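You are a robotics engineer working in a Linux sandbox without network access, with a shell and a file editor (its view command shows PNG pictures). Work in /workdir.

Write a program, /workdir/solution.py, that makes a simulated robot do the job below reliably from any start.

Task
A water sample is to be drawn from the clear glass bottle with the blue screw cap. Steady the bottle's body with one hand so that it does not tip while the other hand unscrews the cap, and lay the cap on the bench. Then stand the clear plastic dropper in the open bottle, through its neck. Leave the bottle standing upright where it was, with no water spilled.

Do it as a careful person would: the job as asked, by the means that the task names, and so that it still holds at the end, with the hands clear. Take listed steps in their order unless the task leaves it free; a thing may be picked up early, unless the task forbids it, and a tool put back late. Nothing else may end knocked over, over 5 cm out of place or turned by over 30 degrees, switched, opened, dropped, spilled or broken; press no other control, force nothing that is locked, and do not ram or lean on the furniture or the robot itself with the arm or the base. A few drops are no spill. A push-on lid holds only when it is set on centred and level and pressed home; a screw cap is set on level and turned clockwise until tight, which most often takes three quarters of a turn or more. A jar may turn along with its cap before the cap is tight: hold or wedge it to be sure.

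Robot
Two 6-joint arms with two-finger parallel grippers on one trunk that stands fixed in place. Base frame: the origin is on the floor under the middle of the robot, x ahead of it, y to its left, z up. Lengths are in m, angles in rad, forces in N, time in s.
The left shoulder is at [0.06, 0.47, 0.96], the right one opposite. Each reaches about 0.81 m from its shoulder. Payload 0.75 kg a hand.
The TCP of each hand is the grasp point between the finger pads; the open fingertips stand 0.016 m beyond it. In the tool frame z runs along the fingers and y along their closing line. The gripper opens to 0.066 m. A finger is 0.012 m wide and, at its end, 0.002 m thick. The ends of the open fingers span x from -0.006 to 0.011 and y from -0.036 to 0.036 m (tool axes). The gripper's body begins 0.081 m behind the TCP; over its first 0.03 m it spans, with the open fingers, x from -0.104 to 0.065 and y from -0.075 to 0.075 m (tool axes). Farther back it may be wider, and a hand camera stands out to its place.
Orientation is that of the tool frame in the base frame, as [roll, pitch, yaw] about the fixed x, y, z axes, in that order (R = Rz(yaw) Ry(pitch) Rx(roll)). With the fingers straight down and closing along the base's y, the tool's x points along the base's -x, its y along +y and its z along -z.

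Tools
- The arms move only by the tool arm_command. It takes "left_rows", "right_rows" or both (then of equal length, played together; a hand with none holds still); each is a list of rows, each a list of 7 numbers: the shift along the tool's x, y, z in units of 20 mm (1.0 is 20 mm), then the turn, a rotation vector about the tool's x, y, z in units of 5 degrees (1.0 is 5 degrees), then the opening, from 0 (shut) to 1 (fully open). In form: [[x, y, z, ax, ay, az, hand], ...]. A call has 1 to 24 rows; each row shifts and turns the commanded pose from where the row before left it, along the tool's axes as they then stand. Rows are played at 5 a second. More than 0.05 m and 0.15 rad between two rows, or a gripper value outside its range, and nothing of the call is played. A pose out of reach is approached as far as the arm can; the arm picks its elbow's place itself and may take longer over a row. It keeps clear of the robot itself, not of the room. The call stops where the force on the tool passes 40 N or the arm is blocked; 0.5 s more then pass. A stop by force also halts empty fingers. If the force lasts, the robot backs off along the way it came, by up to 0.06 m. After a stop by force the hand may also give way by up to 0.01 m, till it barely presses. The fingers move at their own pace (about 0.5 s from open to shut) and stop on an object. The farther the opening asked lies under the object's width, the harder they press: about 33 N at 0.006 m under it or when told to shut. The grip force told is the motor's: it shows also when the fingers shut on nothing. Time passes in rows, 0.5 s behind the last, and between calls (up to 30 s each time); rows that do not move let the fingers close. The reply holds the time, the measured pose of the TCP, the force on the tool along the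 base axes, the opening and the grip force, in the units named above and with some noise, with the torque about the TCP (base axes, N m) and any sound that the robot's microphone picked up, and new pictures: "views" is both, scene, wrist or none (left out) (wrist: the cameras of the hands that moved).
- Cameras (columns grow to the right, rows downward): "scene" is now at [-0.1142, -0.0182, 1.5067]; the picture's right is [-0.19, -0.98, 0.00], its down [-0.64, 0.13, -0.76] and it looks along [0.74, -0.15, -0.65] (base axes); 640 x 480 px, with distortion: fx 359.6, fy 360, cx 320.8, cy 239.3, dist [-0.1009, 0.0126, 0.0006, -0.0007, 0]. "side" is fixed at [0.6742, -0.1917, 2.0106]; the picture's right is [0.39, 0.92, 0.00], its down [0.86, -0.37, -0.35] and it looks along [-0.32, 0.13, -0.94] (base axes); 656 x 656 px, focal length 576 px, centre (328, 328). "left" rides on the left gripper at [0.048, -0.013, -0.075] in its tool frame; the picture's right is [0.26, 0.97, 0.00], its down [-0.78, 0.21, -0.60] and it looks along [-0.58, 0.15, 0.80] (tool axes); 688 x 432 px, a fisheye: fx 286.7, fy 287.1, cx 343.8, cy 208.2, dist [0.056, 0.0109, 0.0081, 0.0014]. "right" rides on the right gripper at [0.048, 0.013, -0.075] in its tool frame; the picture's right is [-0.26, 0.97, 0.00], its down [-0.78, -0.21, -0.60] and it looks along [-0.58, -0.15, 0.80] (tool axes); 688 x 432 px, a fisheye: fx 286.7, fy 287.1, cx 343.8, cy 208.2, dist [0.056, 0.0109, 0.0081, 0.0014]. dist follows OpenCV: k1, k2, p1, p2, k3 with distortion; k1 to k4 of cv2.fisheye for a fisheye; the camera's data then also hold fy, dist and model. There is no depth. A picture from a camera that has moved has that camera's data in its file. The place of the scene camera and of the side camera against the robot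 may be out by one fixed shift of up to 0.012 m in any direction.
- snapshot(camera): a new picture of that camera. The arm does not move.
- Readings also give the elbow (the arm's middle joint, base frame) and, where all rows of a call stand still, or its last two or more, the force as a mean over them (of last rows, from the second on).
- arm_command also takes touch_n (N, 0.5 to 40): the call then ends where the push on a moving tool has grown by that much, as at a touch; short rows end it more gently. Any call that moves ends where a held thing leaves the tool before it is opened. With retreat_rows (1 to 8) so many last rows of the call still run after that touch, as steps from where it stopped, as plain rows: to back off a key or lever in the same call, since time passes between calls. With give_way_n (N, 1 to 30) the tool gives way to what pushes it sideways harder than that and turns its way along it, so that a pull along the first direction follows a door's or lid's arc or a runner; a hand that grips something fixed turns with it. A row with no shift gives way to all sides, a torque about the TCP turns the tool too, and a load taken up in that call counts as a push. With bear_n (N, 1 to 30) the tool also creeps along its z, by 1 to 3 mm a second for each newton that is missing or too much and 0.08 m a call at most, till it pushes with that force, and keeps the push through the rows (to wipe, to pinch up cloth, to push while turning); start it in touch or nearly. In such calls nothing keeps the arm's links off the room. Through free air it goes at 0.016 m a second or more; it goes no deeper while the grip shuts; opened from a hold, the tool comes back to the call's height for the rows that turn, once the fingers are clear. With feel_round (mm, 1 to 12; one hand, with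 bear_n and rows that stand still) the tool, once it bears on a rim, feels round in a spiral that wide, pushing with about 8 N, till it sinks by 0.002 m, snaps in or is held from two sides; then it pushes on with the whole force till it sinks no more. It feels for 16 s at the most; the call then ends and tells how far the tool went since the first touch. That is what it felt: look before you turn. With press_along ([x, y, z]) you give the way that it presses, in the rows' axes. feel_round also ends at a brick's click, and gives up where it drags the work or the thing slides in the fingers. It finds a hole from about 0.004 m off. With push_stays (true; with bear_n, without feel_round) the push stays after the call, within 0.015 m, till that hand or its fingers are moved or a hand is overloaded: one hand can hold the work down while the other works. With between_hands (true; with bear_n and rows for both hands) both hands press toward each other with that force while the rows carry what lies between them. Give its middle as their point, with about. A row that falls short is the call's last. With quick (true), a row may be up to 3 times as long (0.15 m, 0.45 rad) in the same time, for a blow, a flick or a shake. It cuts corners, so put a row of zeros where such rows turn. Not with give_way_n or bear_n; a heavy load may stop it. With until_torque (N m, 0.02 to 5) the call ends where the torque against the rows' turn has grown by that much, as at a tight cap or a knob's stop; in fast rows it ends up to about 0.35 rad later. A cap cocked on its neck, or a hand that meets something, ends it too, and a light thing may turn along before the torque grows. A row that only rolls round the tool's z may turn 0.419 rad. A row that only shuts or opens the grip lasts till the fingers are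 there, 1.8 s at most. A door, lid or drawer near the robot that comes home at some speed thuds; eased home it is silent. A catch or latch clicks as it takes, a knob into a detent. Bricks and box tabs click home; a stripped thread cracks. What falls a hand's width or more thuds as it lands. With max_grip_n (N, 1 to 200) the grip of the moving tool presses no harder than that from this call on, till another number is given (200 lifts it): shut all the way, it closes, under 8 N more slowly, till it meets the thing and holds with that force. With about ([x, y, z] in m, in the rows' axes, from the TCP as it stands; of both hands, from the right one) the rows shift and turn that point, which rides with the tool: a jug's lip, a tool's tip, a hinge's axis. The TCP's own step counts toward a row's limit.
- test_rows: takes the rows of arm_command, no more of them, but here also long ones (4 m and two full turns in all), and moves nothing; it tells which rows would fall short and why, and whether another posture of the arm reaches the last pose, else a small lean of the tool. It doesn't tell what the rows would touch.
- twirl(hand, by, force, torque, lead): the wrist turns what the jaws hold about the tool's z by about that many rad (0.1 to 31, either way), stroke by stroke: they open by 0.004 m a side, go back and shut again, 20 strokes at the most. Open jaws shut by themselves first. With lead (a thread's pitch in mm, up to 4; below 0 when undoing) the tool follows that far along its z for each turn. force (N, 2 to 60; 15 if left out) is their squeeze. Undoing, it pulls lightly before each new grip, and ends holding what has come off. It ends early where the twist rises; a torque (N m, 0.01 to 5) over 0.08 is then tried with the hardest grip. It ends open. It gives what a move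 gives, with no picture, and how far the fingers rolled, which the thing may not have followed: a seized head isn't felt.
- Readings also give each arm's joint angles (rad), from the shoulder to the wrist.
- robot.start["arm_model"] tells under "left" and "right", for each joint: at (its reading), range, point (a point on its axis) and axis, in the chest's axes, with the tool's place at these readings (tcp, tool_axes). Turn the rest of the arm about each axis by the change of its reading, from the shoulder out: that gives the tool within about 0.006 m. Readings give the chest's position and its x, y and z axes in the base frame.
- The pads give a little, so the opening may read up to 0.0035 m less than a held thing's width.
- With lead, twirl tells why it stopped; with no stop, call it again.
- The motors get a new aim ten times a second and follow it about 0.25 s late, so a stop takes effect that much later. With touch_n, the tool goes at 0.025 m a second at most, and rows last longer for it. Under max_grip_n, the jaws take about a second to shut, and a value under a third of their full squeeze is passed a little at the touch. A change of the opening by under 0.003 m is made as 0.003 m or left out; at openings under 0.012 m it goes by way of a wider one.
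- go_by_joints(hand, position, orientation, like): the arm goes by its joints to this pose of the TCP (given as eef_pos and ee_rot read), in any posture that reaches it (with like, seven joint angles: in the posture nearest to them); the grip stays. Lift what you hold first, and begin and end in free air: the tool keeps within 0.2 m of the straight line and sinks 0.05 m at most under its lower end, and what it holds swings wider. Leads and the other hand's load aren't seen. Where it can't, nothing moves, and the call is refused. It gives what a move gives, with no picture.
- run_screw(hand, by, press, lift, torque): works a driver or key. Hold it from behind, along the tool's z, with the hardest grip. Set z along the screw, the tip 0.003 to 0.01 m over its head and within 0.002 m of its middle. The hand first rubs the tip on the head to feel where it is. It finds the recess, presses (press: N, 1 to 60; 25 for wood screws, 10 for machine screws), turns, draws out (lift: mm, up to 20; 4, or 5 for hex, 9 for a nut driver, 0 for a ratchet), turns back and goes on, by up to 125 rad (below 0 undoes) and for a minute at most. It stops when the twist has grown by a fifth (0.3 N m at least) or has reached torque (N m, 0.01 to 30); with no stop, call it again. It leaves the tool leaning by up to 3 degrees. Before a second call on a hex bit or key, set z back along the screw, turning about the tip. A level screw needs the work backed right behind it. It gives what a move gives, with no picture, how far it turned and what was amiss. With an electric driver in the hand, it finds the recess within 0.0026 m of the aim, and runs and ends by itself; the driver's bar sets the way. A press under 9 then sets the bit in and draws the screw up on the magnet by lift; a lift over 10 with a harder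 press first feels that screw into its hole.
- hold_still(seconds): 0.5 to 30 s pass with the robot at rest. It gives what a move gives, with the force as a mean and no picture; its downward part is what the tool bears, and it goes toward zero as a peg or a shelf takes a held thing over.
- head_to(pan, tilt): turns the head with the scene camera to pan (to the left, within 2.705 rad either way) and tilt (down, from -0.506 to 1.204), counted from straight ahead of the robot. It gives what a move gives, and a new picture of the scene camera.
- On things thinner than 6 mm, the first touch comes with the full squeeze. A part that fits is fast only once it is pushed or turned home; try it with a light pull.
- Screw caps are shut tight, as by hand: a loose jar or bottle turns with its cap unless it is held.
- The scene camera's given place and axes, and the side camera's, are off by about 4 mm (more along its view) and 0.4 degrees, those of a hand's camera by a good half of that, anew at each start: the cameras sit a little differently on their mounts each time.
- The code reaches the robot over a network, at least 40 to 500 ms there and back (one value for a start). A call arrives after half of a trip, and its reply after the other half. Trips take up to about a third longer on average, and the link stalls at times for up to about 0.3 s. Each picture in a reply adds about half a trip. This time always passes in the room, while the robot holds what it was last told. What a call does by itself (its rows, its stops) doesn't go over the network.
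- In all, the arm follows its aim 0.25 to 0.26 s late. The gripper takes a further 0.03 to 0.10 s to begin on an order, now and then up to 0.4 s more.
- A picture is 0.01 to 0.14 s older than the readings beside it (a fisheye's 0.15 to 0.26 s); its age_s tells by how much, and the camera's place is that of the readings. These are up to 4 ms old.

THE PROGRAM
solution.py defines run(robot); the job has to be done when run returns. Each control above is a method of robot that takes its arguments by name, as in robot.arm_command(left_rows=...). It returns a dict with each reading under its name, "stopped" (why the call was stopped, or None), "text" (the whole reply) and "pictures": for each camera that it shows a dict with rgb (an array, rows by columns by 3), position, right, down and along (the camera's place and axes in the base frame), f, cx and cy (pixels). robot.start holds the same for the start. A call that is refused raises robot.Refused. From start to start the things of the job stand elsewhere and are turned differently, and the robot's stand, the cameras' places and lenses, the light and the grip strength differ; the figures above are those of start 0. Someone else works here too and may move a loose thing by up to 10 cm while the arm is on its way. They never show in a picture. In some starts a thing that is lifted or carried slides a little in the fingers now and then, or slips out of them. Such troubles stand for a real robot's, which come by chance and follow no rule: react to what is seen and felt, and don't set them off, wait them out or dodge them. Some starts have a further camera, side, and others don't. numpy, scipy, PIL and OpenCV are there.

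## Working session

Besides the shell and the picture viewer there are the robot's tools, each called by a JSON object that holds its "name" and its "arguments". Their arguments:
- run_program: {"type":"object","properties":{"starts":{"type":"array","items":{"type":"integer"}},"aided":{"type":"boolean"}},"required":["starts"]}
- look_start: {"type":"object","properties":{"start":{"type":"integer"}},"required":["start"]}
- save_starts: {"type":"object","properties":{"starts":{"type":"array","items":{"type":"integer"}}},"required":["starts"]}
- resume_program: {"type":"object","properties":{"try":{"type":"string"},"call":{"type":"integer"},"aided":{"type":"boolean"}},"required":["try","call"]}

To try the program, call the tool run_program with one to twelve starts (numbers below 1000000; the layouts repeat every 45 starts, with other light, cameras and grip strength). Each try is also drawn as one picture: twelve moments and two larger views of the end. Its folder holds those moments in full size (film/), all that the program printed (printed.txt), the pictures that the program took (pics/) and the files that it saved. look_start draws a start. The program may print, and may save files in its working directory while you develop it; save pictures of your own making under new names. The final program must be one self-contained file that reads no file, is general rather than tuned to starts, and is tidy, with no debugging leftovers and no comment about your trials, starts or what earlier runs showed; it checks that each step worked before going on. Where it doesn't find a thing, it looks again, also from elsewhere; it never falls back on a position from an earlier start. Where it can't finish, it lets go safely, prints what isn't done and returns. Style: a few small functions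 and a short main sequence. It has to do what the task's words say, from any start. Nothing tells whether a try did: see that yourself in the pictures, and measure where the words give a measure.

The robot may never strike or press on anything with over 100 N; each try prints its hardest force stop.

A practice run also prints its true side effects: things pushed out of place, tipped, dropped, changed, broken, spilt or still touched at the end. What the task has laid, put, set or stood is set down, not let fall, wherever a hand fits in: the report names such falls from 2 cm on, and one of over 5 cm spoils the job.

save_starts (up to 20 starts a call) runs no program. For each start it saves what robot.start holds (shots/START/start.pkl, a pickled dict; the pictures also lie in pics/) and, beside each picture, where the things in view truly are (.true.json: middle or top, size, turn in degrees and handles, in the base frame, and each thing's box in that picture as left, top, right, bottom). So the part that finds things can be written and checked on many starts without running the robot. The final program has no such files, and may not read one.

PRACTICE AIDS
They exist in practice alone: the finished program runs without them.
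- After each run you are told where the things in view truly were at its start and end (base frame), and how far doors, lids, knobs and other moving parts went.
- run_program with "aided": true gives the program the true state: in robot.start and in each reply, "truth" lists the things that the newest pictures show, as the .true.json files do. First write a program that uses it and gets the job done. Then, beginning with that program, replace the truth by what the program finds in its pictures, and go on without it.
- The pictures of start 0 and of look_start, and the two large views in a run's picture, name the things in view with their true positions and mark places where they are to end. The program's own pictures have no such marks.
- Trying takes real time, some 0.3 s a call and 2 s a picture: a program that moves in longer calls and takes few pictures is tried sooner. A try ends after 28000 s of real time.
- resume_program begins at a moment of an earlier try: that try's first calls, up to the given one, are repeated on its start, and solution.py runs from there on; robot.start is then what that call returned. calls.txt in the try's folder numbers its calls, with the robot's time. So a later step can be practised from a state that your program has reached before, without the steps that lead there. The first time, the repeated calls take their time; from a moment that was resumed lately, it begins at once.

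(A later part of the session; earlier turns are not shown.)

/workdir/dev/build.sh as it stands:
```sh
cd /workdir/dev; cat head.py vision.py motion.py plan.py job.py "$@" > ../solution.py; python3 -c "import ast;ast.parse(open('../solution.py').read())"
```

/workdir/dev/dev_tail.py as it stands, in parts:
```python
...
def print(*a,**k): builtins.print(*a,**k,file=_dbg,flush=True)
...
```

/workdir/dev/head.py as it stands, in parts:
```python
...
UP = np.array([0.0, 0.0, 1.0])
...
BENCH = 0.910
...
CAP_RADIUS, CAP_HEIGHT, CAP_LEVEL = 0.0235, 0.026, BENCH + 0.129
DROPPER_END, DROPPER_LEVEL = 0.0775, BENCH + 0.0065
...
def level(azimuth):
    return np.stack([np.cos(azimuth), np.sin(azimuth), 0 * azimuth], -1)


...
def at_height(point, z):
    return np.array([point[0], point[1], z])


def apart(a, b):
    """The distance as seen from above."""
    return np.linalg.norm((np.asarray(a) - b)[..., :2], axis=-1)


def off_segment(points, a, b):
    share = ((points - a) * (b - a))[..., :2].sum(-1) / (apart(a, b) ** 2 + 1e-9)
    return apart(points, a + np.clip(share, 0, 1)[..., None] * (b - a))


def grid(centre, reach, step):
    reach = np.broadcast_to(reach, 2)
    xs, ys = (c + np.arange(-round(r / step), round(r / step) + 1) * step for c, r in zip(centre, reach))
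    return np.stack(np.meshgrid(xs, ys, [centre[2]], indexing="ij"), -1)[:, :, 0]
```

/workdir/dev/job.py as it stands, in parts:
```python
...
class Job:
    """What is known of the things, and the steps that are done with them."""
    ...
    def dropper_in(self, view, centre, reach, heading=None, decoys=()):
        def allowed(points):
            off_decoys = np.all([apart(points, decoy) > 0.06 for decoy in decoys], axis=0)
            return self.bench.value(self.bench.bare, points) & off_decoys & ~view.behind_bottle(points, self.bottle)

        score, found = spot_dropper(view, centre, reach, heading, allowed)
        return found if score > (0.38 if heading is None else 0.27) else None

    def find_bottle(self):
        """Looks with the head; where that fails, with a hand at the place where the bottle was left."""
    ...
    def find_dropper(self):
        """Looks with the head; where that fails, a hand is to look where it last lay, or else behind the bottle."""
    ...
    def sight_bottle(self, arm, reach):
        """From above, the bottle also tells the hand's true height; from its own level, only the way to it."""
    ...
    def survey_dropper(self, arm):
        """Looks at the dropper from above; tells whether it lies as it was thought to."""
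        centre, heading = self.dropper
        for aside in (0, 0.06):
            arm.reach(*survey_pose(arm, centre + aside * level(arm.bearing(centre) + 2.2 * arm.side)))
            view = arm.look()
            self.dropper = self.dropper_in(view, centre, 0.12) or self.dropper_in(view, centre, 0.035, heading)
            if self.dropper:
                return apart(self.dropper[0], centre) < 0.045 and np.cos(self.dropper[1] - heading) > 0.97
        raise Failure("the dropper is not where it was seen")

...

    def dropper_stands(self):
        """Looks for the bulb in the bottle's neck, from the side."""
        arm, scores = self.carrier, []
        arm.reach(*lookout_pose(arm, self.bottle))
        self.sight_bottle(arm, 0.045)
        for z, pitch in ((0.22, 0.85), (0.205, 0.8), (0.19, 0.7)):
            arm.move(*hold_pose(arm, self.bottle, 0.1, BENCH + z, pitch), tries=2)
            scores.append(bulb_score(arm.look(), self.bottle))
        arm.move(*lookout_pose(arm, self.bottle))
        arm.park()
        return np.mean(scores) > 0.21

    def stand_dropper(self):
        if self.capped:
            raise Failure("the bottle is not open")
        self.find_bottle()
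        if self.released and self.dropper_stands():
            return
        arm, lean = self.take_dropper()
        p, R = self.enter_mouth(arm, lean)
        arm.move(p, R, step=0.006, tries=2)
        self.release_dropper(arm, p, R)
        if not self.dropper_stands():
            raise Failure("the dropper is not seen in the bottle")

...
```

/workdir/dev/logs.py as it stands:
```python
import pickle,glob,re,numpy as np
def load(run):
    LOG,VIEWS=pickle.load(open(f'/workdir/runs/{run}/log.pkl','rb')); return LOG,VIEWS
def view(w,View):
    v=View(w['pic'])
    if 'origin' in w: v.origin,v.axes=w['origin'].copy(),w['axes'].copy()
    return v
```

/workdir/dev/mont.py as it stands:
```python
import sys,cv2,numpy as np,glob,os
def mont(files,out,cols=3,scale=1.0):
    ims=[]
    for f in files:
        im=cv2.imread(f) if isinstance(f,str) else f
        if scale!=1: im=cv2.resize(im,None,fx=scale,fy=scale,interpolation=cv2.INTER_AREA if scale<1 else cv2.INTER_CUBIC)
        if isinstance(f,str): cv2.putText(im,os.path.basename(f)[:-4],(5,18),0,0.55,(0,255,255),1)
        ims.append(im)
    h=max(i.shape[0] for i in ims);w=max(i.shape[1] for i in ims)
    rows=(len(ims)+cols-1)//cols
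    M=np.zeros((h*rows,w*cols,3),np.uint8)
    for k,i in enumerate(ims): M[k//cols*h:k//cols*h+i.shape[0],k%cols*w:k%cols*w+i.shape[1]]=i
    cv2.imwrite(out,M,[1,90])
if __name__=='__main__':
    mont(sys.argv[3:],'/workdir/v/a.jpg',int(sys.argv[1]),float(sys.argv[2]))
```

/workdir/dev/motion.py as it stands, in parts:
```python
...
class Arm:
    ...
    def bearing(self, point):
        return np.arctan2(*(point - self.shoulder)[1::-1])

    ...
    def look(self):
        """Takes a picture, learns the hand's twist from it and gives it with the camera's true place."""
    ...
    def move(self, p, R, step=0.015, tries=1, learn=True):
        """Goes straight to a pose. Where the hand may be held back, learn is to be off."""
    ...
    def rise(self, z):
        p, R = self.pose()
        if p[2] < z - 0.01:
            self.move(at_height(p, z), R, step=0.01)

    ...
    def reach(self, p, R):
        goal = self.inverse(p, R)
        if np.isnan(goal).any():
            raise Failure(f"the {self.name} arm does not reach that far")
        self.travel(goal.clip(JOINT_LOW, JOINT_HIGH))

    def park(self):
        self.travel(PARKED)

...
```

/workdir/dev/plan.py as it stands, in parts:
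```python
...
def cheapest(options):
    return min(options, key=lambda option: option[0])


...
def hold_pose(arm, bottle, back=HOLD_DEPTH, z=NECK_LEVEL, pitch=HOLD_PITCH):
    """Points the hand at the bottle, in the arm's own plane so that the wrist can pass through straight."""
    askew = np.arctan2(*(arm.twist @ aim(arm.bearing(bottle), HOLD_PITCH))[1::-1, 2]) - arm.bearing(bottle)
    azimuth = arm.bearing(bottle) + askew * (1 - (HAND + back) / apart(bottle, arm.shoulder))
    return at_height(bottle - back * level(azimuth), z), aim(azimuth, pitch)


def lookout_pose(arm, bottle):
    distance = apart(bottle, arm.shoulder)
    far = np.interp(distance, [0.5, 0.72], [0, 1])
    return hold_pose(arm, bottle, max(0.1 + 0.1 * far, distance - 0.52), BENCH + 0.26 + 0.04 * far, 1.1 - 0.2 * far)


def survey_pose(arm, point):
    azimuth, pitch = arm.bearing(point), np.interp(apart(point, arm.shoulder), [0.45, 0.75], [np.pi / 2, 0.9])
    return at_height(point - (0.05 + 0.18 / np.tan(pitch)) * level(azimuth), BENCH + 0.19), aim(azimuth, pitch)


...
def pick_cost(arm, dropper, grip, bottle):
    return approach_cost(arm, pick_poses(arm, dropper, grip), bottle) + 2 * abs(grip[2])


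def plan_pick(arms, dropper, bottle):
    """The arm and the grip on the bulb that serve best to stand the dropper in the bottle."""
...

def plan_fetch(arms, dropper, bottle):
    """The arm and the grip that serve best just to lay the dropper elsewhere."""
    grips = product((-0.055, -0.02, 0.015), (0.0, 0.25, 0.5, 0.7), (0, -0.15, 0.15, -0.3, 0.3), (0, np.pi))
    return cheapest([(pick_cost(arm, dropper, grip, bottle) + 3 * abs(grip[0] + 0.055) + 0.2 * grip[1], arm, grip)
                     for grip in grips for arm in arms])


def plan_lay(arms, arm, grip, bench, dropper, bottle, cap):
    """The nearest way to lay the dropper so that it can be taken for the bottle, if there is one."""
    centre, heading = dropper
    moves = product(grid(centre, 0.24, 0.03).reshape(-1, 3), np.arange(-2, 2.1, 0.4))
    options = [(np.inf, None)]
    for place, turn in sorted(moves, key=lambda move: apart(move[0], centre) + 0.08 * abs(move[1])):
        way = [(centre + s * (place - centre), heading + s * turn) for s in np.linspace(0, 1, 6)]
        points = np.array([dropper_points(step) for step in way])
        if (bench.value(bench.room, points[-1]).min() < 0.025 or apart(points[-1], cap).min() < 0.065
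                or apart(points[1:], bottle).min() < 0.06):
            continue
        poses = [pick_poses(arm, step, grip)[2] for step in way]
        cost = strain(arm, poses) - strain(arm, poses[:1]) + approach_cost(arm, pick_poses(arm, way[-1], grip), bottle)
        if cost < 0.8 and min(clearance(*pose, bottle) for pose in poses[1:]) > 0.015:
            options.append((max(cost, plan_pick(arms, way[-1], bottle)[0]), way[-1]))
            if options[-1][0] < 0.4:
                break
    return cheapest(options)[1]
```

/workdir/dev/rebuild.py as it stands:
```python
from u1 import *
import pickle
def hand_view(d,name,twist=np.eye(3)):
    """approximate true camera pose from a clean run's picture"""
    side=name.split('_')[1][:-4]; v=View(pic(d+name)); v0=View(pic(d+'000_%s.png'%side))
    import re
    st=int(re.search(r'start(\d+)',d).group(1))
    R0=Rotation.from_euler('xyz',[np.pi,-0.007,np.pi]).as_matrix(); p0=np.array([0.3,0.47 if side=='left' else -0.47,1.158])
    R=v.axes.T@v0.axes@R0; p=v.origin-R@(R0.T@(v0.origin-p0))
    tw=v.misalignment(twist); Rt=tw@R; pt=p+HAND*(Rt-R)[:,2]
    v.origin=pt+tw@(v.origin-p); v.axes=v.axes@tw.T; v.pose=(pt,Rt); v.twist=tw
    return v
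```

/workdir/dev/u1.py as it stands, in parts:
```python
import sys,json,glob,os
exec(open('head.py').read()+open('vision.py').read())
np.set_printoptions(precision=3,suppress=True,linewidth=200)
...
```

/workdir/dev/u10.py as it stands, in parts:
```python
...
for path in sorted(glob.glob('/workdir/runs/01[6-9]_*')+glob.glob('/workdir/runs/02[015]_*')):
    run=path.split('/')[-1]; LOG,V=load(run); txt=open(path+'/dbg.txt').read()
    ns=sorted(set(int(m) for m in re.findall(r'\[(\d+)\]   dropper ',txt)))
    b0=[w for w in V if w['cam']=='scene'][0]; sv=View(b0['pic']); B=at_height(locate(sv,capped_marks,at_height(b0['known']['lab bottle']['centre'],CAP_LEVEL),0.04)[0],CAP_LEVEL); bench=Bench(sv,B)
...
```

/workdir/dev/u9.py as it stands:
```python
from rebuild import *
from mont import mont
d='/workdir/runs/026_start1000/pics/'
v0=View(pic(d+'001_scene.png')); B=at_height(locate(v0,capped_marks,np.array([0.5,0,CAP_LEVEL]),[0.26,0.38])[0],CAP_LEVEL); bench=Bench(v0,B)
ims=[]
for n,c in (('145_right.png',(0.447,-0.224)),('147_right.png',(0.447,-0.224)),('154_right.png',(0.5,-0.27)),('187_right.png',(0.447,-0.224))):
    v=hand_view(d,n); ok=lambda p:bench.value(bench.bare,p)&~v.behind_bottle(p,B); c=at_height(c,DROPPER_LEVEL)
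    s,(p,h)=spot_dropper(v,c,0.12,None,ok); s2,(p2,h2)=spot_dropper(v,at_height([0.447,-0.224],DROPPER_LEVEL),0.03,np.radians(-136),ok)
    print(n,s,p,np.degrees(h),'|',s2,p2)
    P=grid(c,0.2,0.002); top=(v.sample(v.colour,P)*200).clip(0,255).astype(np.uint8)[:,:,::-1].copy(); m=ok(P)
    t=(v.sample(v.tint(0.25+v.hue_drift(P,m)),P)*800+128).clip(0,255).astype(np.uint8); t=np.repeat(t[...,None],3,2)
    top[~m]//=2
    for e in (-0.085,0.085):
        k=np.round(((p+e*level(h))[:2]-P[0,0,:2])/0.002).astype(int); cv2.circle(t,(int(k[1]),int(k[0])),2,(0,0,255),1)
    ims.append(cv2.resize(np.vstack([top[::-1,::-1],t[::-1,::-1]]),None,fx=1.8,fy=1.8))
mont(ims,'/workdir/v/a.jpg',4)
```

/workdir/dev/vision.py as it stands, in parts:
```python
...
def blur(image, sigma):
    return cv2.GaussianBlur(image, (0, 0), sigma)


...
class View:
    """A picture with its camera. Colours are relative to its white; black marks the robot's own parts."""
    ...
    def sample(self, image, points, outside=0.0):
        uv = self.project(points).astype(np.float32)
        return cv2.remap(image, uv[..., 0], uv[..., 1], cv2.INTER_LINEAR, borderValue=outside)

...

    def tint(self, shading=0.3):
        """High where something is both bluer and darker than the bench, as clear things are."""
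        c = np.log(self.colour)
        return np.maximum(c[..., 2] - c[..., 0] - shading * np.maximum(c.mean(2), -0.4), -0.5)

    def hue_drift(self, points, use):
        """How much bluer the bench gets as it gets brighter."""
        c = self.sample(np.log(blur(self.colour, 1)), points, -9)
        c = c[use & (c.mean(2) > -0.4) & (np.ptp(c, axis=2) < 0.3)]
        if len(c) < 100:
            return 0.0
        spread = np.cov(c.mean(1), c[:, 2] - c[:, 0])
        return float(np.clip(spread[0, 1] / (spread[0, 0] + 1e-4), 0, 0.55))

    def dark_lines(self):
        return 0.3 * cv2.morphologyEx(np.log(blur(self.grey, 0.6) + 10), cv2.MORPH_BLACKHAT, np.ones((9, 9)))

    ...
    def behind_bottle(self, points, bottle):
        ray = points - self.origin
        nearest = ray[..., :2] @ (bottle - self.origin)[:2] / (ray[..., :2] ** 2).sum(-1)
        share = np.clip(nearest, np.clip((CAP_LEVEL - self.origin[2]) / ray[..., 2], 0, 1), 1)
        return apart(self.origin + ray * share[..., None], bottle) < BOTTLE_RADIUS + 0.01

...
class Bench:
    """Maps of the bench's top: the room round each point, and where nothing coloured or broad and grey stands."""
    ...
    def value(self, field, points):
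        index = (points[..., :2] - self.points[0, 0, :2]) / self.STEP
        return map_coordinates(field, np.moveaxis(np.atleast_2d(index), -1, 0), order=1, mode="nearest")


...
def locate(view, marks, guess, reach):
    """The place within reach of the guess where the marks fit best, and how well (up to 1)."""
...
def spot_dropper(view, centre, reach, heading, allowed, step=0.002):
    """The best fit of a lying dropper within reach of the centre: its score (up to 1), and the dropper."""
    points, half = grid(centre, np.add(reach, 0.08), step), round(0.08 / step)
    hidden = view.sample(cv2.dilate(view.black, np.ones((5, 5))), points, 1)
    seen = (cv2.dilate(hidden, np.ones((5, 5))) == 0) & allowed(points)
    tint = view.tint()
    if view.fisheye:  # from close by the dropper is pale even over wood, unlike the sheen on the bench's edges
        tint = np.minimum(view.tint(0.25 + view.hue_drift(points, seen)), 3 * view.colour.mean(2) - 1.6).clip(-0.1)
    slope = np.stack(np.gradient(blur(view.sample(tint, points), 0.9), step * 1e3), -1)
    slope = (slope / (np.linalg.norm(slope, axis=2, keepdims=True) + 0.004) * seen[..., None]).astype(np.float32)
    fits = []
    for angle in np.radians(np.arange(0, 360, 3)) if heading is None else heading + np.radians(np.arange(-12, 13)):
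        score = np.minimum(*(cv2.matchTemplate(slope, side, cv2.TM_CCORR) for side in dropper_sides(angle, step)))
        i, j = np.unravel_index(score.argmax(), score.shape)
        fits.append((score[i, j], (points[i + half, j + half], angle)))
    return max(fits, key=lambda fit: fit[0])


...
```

```bash
cd /workdir/dev; cat > e5.py <<'EOF'
def experiment(robot):
    job=Job(robot); job.find_bottle(); job.find_dropper()
    arm=plan_pick(job.arms,job.dropper,job.bottle)[1]; centre,heading=job.dropper
    for ahead,inward,down in ((0,0,0),(0.04,0,0),(0.04,0.04,0),(0,0.05,0),(-0.04,0.04,0),(0.04,-0.04,0),(0,0,0.04),(0.03,0,0.06)):
        b=arm.bearing(centre); p,R=survey_pose(arm,centre+ahead*level(b)+inward*level(b-arm.side*np.pi/2))
        if down: arm.move(p-down*UP,R)
        else: arm.reach(p,R)
        v=arm.look()
        ok=lambda P:job.bench.value(job.bench.bare,P)&~v.behind_bottle(P,job.bottle)
        s,(q,h)=_spot(v,centre,0.035,heading,ok)
        builtins.print('RING',arm.name,ahead,inward,down,'%.2f'%s,np.round((q-TRUE['dropper']['centre'])[:2]*1e3),'clip %.2f'%(VIEWS[-1]['pic']['rgb'].max(2)>250).mean())
    arm.rise(1.12); arm.park()
_spot=spot_dropper
EOF
sh build.sh dev_tail.py e5.py
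```

```text
(no output)
```

{"name": "run_program", "arguments": {"starts": [1000,55,100,48], "aided": true}}

```text
start 1000: the program ran to its end; ended at 31 s after 20 calls; force stops 0; side effects: none; picture: runs/027_start1000/film.png
truly, at the start (base frame, m): lab bottle middle [0.451, -0.039, 0.978], turned 29.0 degrees; dropper middle [0.447, -0.224, 0.917], turned -136.0 degrees; bench scale tare button middle [0.584, 0.495, 0.929], slid to -0.0 (shut 0.0, open 0.002); nail brush middle [0.63, 0.28, 0.927], turned 0.0 degrees; sampling spoon middle [0.636, 0.374, 0.914], turned 5.0 degrees; bench scale middle [0.67, 0.55, 0.919], turned -90.0 degrees
truly, at the end (base frame, m): lab bottle middle [0.451, -0.039, 0.978], turned 29.0 degrees; dropper middle [0.447, -0.224, 0.917], turned -136.0 degrees; bench scale tare button middle [0.584, 0.495, 0.929], slid to -0.0 (shut 0.0, open 0.002); nail brush middle [0.63, 0.28, 0.927], turned 0.0 degrees; sampling spoon middle [0.636, 0.374, 0.914], turned 5.0 degrees; bench scale middle [0.67, 0.55, 0.919], turned -90.0 degrees
truly, parts that move: bench scale tare button slides from 0 (shut) to 2 (open) mm: -0 at the start, -0 to -0 on the way, -0 at the end
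RING right 0 0 0 0.56 [-3.  8.] clip 0.03
RING right 0.04 0 0 0.63 [-5.  6.] clip 0.00
RING right 0.04 0.04 0 0.62 [-7.  6.] clip 0.00
RING right 0 0.05 0 0.70 [-7.  6.] clip 0.00
RING right -0.04 0.04 0 0.63 [-7.  4.] clip 0.21
RING right 0.04 -0.04 0 0.61 [-1. 10.] clip 0.17
RING right 0 0 0.04 0.62 [-5.  8.] clip 0.01
RING right 0.03 0 0.06 0.64 [-3.  6.] clip 0.00

start 55: the program ran to its end; ended at 38 s after 20 calls; force stops 0; side effects: none; picture: runs/027_start55/film.png
truly, at the start (base frame, m): lab bottle middle [0.451, -0.039, 0.978], turned 29.0 degrees; dropper middle [0.447, -0.224, 0.917], turned -136.0 degrees; bench scale tare button middle [0.584, 0.495, 0.929], slid to -0.0 (shut 0.0, open 0.002); nail brush middle [0.63, 0.28, 0.927], turned 0.0 degrees; sampling spoon middle [0.636, 0.374, 0.914], turned 5.0 degrees; bench scale middle [0.67, 0.55, 0.919], turned -90.0 degrees
truly, at the end (base frame, m): lab bottle middle [0.451, -0.039, 0.978], turned 29.0 degrees; dropper middle [0.447, -0.224, 0.917], turned -136.0 degrees; bench scale tare button middle [0.584, 0.495, 0.929], slid to -0.0 (shut 0.0, open 0.002); nail brush middle [0.63, 0.28, 0.927], turned 0.0 degrees; sampling spoon middle [0.636, 0.374, 0.914], turned 5.0 degrees; bench scale middle [0.67, 0.55, 0.919], turned -90.0 degrees
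truly, parts that move: bench scale tare button slides from 0 (shut) to 2 (open) mm: -0 at the start, -0 to -0 on the way, -0 at the end
RING right 0 0 0 0.22 [7. 2.] clip 0.00
RING right 0.04 0 0 0.24 [-7.  8.] clip 0.00
RING right 0.04 0.04 0 0.19 [-7.  4.] clip 0.00
RING right 0 0.05 0 0.27 [-5.  6.] clip 0.00
RING right -0.04 0.04 0 0.24 [-11.   8.] clip 0.00
RING right 0.04 -0.04 0 0.52 [-7.  4.] clip 0.22
RING right 0 0 0.04 0.48 [-3.  8.] clip 0.07
RING right 0.03 0 0.06 0.46 [-7.  6.] clip 0.03

start 100: the program ran to its end; ended at 39 s after 20 calls; force stops 0; side effects: none; picture: runs/027_start100/film.png
truly, at the start (base frame, m): lab bottle middle [0.451, -0.039, 0.978], turned 29.0 degrees; dropper middle [0.447, -0.224, 0.917], turned -136.0 degrees; bench scale tare button middle [0.584, 0.495, 0.929], slid to -0.0 (shut 0.0, open 0.002); nail brush middle [0.63, 0.28, 0.927], turned 0.0 degrees; sampling spoon middle [0.636, 0.374, 0.914], turned 5.0 degrees; bench scale middle [0.67, 0.55, 0.919], turned -90.0 degrees
truly, at the end (base frame, m): lab bottle middle [0.451, -0.039, 0.978], turned 29.0 degrees; dropper middle [0.447, -0.224, 0.917], turned -136.0 degrees; bench scale tare button middle [0.584, 0.495, 0.929], slid to -0.0 (shut 0.0, open 0.002); nail brush middle [0.63, 0.28, 0.927], turned 0.0 degrees
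truly, parts that move: bench scale tare button slides from 0 (shut) to 2 (open) mm: -0 at the start, -0 to -0 on the way, -0 at the end
RING left 0 0 0 0.54 [-3. -4.] clip 0.00
RING left 0.04 0 0 0.60 [ -1. -10.] clip 0.00
RING left 0.04 0.04 0 0.62 [-7. -4.] clip 0.00
RING left 0 0.05 0 0.58 [ -3. -10.] clip 0.07
RING left -0.04 0.04 0 0.53 [-1. -6.] clip 0.00
RING left 0.04 -0.04 0 0.60 [-7. -2.] clip 0.00
RING left 0 0 0.04 0.49 [-5.  0.] clip 0.00
RING left 0.03 0 0.06 0.46 [ 1. -8.] clip 0.00

start 48: the program ran to its end; ended at 36 s after 20 calls; force stops 0; side effects: none; picture: runs/027_start48/film.png
truly, at the start (base frame, m): lab bottle middle [0.442, -0.071, 0.978], turned -7.0 degrees; dropper middle [0.324, -0.253, 0.917], turned 37.0 degrees; bench scale tare button middle [0.534, 0.445, 0.929], slid to -0.0 (shut 0.0, open 0.002); bench scale middle [0.62, 0.5, 0.919], turned -90.0 degrees; soil core middle [0.562, 0.692, 0.939], turned -91.0 degrees; sampling spoon middle [0.586, 0.324, 0.914], turned 5.0 degrees; nail brush middle [0.58, 0.23, 0.927], turned 0.0 degrees; cap middle [0.442, -0.071, 1.039], turned -7.0 degrees
truly, at the end (base frame, m): lab bottle middle [0.442, -0.071, 0.978], turned -7.0 degrees; dropper middle [0.324, -0.253, 0.917], turned 37.0 degrees; bench scale tare button middle [0.534, 0.445, 0.929], slid to -0.0 (shut 0.0, open 0.002); bench scale middle [0.62, 0.5, 0.919], turned -90.0 degrees; soil core middle [0.562, 0.692, 0.939], turned -91.0 degrees; sampling spoon middle [0.586, 0.324, 0.914], turned 5.0 degrees; nail brush middle [0.58, 0.23, 0.927], turned 0.0 degrees; cap middle [0.442, -0.071, 1.039], turned -7.0 degrees
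truly, parts that move: bench scale tare button slides from 0 (shut) to 2 (open) mm: -0 at the start, -0 to -0 on the way, -0 at the end
RING right 0 0 0 0.71 [2. 5.] clip 0.00
RING right 0.04 0 0 0.75 [2. 5.] clip 0.00
RING right 0.04 0.04 0 0.74 [2. 5.] clip 0.00
RING right 0 0.05 0 0.69 [2. 5.] clip 0.04
RING right -0.04 0.04 0 0.71 [2. 5.] clip 0.00
RING right 0.04 -0.04 0 0.68 [0. 5.] clip 0.00
RING right 0 0 0.04 0.72 [0. 5.] clip 0.01
RING right 0.03 0 0.06 0.72 [2. 5.] clip 0.07
```

```bash
cd /workdir/dev; cat > u12.py <<'EOF'
from rebuild import *
from logs import *
from mont import mont
ims=[];tops=[];raws=[]
LOG,V=load('027_start55')
for w in [w for w in V if 'origin' in w]:
    v=view(w,View); c=at_height(w['known']['dropper']['centre'],DROPPER_LEVEL)
    P=grid(c,0.088,0.001); m=(P[...,1]>-0.27)&(v.sample(v.black,P,1)==0); k=v.hue_drift(P,m)
    raw=v.sample(w['pic']['rgb'],P)[::-1,::-1,::-1].copy()
    top=(v.sample(v.colour,P)*200).clip(0,255).astype(np.uint8)[::-1,::-1,::-1].copy()
    t=(v.sample(v.tint(0.25+k),P)*1000+100).clip(0,255).astype(np.uint8)[::-1,::-1]; t=np.repeat(t[...,None],3,2)
    print(k,np.percentile(w['pic']['rgb'].reshape(-1,3),99,axis=0))
    ims.append(np.vstack([raw,top,t]))
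mont(ims,'/workdir/v/a.jpg',8)
EOF
python u12.py
```

```text
0.55 [234. 235. 219.]
0.55 [242. 242. 229.]
0.55 [230. 230. 212.]
0.55 [234. 234. 214.]
0.55 [228. 228. 208.]
0.10838569527524679 [255. 255. 254.]
0.55 [254. 254. 235.]
0.55 [251. 251. 238.]
```

View /workdir/v/a.jpg

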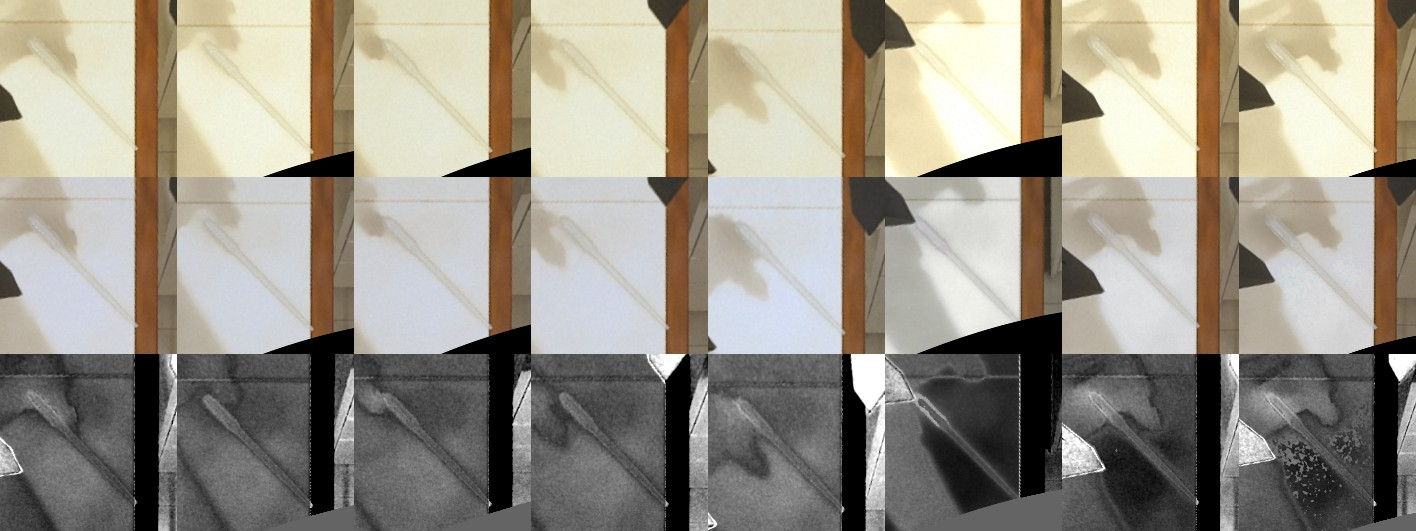

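```bash
cd /workdir/dev; cat > u13.py <<'EOF'
import sys,glob,re,time,pickle
from logs import *
src=open('head.py').read()+open('vision.py').read()
src=src.replace("view.tint(0.25 + view.hue_drift(points, seen))","TINT(view,points,seen)")
exec(src)
def poly(deg,w,shade):
    def f(view,points,use):
        c=view.sample(np.log(blur(view.colour,1)),points,-9); c=c[use&(c.mean(2)>-0.4)&(np.ptp(c,axis=2)<0.3)]
        L=np.log(view.colour); b=np.maximum(L@w,-0.4)
        if len(c)<100: return view.tint(0.25)
        x=c@w; k=np.polyfit(x,c[:,2]-c[:,0],deg); lo,hi=np.percentile(x,[2,98])
        return L[...,2]-L[...,0]-np.polyval(k,b.clip(lo,hi))-shade*b
    return f
def lin(cap):
    def f(view,points,use):
        c=view.sample(np.log(blur(view.colour,1)),points,-9); c=c[use&(c.mean(2)>-0.4)&(np.ptp(c,axis=2)<0.3)]
        if len(c)<100: return view.tint(0.25)
        sp=np.cov(c.mean(1),c[:,2]-c[:,0]); return view.tint(0.25+float(np.clip(sp[0,1]/(sp[0,0]+1e-4),0,cap)))
    return f
M=np.float32([1/3]*3); Bl=np.float32([0,0,1])
VAR=[lin(0.55),lin(1.5),poly(2,M,0.25),poly(2,M,0.5),poly(2,Bl,0.25),poly(2,Bl,0.45)]
part=int(sys.argv[1]); out=[]
for path in sorted(glob.glob('/workdir/runs/01[7-9]_*')+glob.glob('/workdir/runs/02[0157]_*'))[part::2]:
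    run=path.split('/')[-1]; LOG,V=load(run); txt=open(path+'/dbg.txt').read()
    ns=sorted(set(int(m) for m in re.findall(r'\[(\d+)\]   dropper ',txt)))
    b0=[w for w in V if w['cam']=='scene'][0]; sv=View(b0['pic']); B=at_height(locate(sv,capped_marks,at_height(b0['known']['lab bottle']['centre'],CAP_LEVEL),0.04)[0],CAP_LEVEL); bench=Bench(sv,B)
    cnt=0
    for w in V:
        if (w['n'] not in ns and run[:3]!='027') or 'origin' not in w: continue
        d=w['known']['dropper']; c=at_height(d['centre'],DROPPER_LEVEL); h=np.radians(d['yaw'])
        if apart(w['pose'][0],c)>0.13 or cnt>=(8 if run[:3]=='027' else 2): continue
        cnt+=1; v=view(w,View); bot=at_height(w['known']['lab bottle']['centre'],CAP_LEVEL); survey=w['pose'][0][2]>1.03
        ok=lambda p:bench.value(bench.bare,p)&~v.behind_bottle(p,bot); res=[]
        for TINT in VAR:
            s,(p,a)=spot_dropper(v,c,0.03,h,ok)
            nul=spot_dropper(v,c,0.12,None,lambda P:ok(P)&(off_segment(P,p-0.08*level(a),p+0.08*level(a))>0.015))[0] if survey else 0
            res.append((s,nul,*((p-c)@np.array([level(h),level(h+np.pi/2)]).T*1e3)))
        out.append((run,w['n'],survey,np.array(res)))
pickle.dump(out,open('u13_%d.pkl'%part,'wb'))
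EOF
(python u13.py 0 & python u13.py 1; wait); cat > u14.py <<'EOF'
import pickle,numpy as np
np.set_printoptions(precision=2,suppress=True,linewidth=200)
o=pickle.load(open('u13_0.pkl','rb'))+pickle.load(open('u13_1.pkl','rb')); R=np.array([x[3] for x in o]); S=np.array([x[2] for x in o])
print(len(o))
for nm,m in (('survey',S),('near',~S)):
    print(nm); print(np.percentile(R[m,:,0],[0,3,10,50],axis=0))
print('null'); print(np.percentile(R[S,:,1],[50,90,97,100],axis=0))
med=np.median(R[:,:,2:],axis=1,keepdims=True); print('dev',np.sort(np.linalg.norm(R[:,:,2:]-med,axis=2),axis=0)[-4:])
for i in np.argsort(R[:,:,0].min(1))[:16]: print(o[i][:3],R[i,:,0],R[i,:,1])
EOF
python u14.py
```

```text
154
survey
[[0.18 0.2  0.28 0.34 0.28 0.3 ]
 [0.21 0.3  0.52 0.48 0.44 0.38]
 [0.49 0.53 0.58 0.59 0.53 0.49]
 [0.71 0.71 0.7  0.74 0.67 0.68]]
near
[[0.25 0.25 0.26 0.28 0.25 0.27]
 [0.36 0.36 0.36 0.37 0.33 0.33]
 [0.43 0.43 0.42 0.42 0.4  0.35]
 [0.72 0.72 0.72 0.71 0.67 0.6 ]]
null
[[0.19 0.19 0.17 0.25 0.17 0.31]
 [0.32 0.33 0.3  0.39 0.3  0.43]
 [0.38 0.39 0.39 0.47 0.4  0.48]
 [0.55 0.55 0.49 0.6  0.47 0.54]]
dev [[11.31  8.25  4.47  8.49  4.47 14.42]
 [14.14  9.19  6.32  8.53  5.72 16.27]
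 [16.49 11.31  8.49 13.45  9.27 16.98]
 [24.39 21.97 10.66 14.42 11.31 18.11]]
('020_start55', 115, np.True_) [0.18 0.2  0.28 0.34 0.33 0.37] [0.31 0.34 0.32 0.35 0.32 0.36]
('020_start55', 113, np.True_) [0.19 0.3  0.58 0.63 0.54 0.44] [0.31 0.31 0.29 0.31 0.29 0.39]
('027_start55', 6, np.True_) [0.21 0.54 0.67 0.73 0.64 0.67] [0.27 0.32 0.21 0.28 0.21 0.28]
('027_start55', 8, np.True_) [0.21 0.41 0.62 0.65 0.57 0.58] [0.2  0.24 0.17 0.21 0.22 0.4 ]
('027_start55', 4, np.True_) [0.23 0.25 0.54 0.56 0.49 0.49] [0.35 0.39 0.34 0.37 0.34 0.45]
('017_start34', 148, np.False_) [0.25 0.25 0.26 0.28 0.25 0.27] [0. 0. 0. 0. 0. 0.]
('027_start55', 12, np.True_) [0.27 0.35 0.57 0.57 0.52 0.45] [0.35 0.4  0.27 0.34 0.27 0.36]
('019_start55', 143, np.True_) [0.42 0.3  0.6  0.46 0.28 0.3 ] [0.32 0.33 0.31 0.33 0.31 0.32]
('027_start55', 10, np.True_) [0.29 0.47 0.58 0.63 0.53 0.57] [0.25 0.27 0.21 0.26 0.21 0.33]
('020_start64', 151, np.False_) [0.32 0.32 0.31 0.32 0.3  0.33] [0. 0. 0. 0. 0. 0.]
('021_start76', 126, np.True_) [0.7  0.7  0.68 0.6  0.56 0.31] [0.12 0.12 0.12 0.22 0.16 0.3 ]
('018_start46', 178, np.False_) [0.43 0.43 0.41 0.38 0.37 0.31] [0. 0. 0. 0. 0. 0.]
('021_start77', 190, np.False_) [0.36 0.36 0.37 0.38 0.35 0.34] [0. 0. 0. 0. 0. 0.]
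('025_start126', 176, np.False_) [0.55 0.55 0.55 0.53 0.5  0.34] [0. 0. 0. 0. 0. 0.]
('021_start75', 204, np.False_) [0.38 0.38 0.37 0.38 0.34 0.35] [0. 0. 0. 0. 0. 0.]
('017_start38', 147, np.False_) [0.5  0.5  0.49 0.43 0.44 0.35] [0. 0. 0. 0. 0. 0.]
```

```bash
cd /workdir/dev; python - <<'EOF'
s=open('vision.py').read()
old=s[s.index("    def tint(self"):s.index("    def dark_lines")]
new='''    def tint(self, shading=0.3):
        """High where something is both bluer and darker than the bench, as clear things are."""
        c = np.log(self.colour)
        return np.maximum(c[..., 2] - c[..., 0] - shading * np.maximum(c.mean(2), -0.4), -0.5)

    def close_tint(self, points, use):
        """The tint less the hue that the bench has at each brightness; flat on wood, and on the sheen of wood."""
        c = self.sample(np.log(blur(self.colour, 1)), points, -9)
        c = c[use & (c.mean(2) > -0.4) & (np.ptp(c, axis=2) < 0.3)]
        hue = 0
        if len(c) > 100:
            brightness = np.log(self.colour).mean(2).clip(*np.percentile(c.mean(1), [2, 98]))
            hue = np.polyval(np.polyfit(c.mean(1), c[:, 2] - c[:, 0], 2), brightness)
        return np.minimum(self.tint(0.25) - hue, 3 * self.colour.mean(2) - 1.6).clip(-0.1)

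'''
s=s.replace(old,new)
old=s[s.index("    tint = view.tint()\n    if view.fisheye"):s.index("    slope = np.stack(np.gradient(blur(view.sample(tint")]
s=s.replace(old,"    tint = view.close_tint(points, seen) if view.fisheye else view.tint()\n")
open('vision.py','w').write(s)

s=open('job.py').read()
s=s.replace('''        return found if score > (0.38 if heading is None else 0.27) else None
''','''        return found if score > (0.27 if heading is not None else 0.45 if view.fisheye else 0.38) else None
''')
s=s.replace('''        for aside in (0, 0.06):
            arm.reach(*survey_pose(arm, centre + aside * level(arm.bearing(centre) + 2.2 * arm.side)))
''','''        for aside in (0, 0.05):
            arm.reach(*survey_pose(arm, centre + aside * level(arm.bearing(centre) - arm.side)))
''')
old=s[s.index("    def dropper_stands"):s.index("    def stand_dropper")]
new='''    def dropper_stands(self):
        """Looks for the bulb in the bottle's neck from the side, against one background after another."""
        arm = self.carrier
        arm.reach(*lookout_pose(arm, self.bottle))
        self.sight_bottle(arm, 0.045)
        inward = level(arm.bearing(self.bottle) - arm.side * np.pi / 2)
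        for aside in (0, 0.04, 0.08, -0.03):
            arm.move(*hold_pose(arm, self.bottle + aside * inward, 0.1, BENCH + 0.205, 0.8), tries=2)
            stands = bulb_score(arm.look(), self.bottle) > 0.25
            if stands:
                break
        arm.move(*lookout_pose(arm, self.bottle))
        arm.park()
        return stands

'''
s=s.replace(old,new)
open('job.py','w').write(s)

s=open('plan.py').read()
old=s[s.index("def plan_fetch"):s.index("def plan_lay")]
new='''def plan_fetch(arms, dropper, bottle):
    """The arm and the grip that serve best just to lay the dropper elsewhere; the nearer arm where none serves."""
    grips = product((-0.055, -0.02, 0.015), (0.0, 0.25, 0.5, 0.7), (0, -0.15, 0.15, -0.3, 0.3), (0, np.pi))
    arms = sorted(arms, key=lambda arm: apart(dropper[0], arm.shoulder))
    return cheapest([(pick_cost(arm, dropper, grip, bottle) + 3 * abs(grip[0] + 0.055) + 0.2 * grip[1], arm, grip)
                     for grip in grips for arm in arms])


'''
s=s.replace(old,new); open('plan.py','w').write(s)
EOF
cat > post2.py <<'EOF'
_bs=bulb_score; TAG=['full']
def bulb_score(v,b):
    s=_bs(v,b); VIEWS[-1].update(tag=TAG[0],bottle=b.copy()); SC.append(round(float(s),2))
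    return max(SC) if len(SC)==4 else 0
SC=[]
_ds=Job.dropper_stands
def ds(self):
    SC.clear(); r=_ds(self); print('MOUTH',TAG[0],SC); return r
Job.dropper_stands=ds
_sd=Job.stand_dropper
def sd(self):
    if not getattr(self,'did',0):
        self.did=1; self.find_bottle(); TAG[0]='empty'; self.dropper_stands(); TAG[0]='full'
    _sd(self)
Job.stand_dropper=sd
EOF
python u9.py 2>&1 | head -4; sh build.sh dev_tail.py post2.py
```

```text
145_right.png 0.6432432 [ 0.441 -0.218  0.916] 225.0 | 0.66894597 [ 0.439 -0.22   0.916]
Traceback (most recent call last):
  File "/workdir/dev/u9.py", line 11, in <module>
    t=(v.sample(v.tint(0.25+v.hue_drift(P,m)),P)*800+128).clip(0,255).astype(np.uint8); t=np.repeat(t[...,None],3,2)
```

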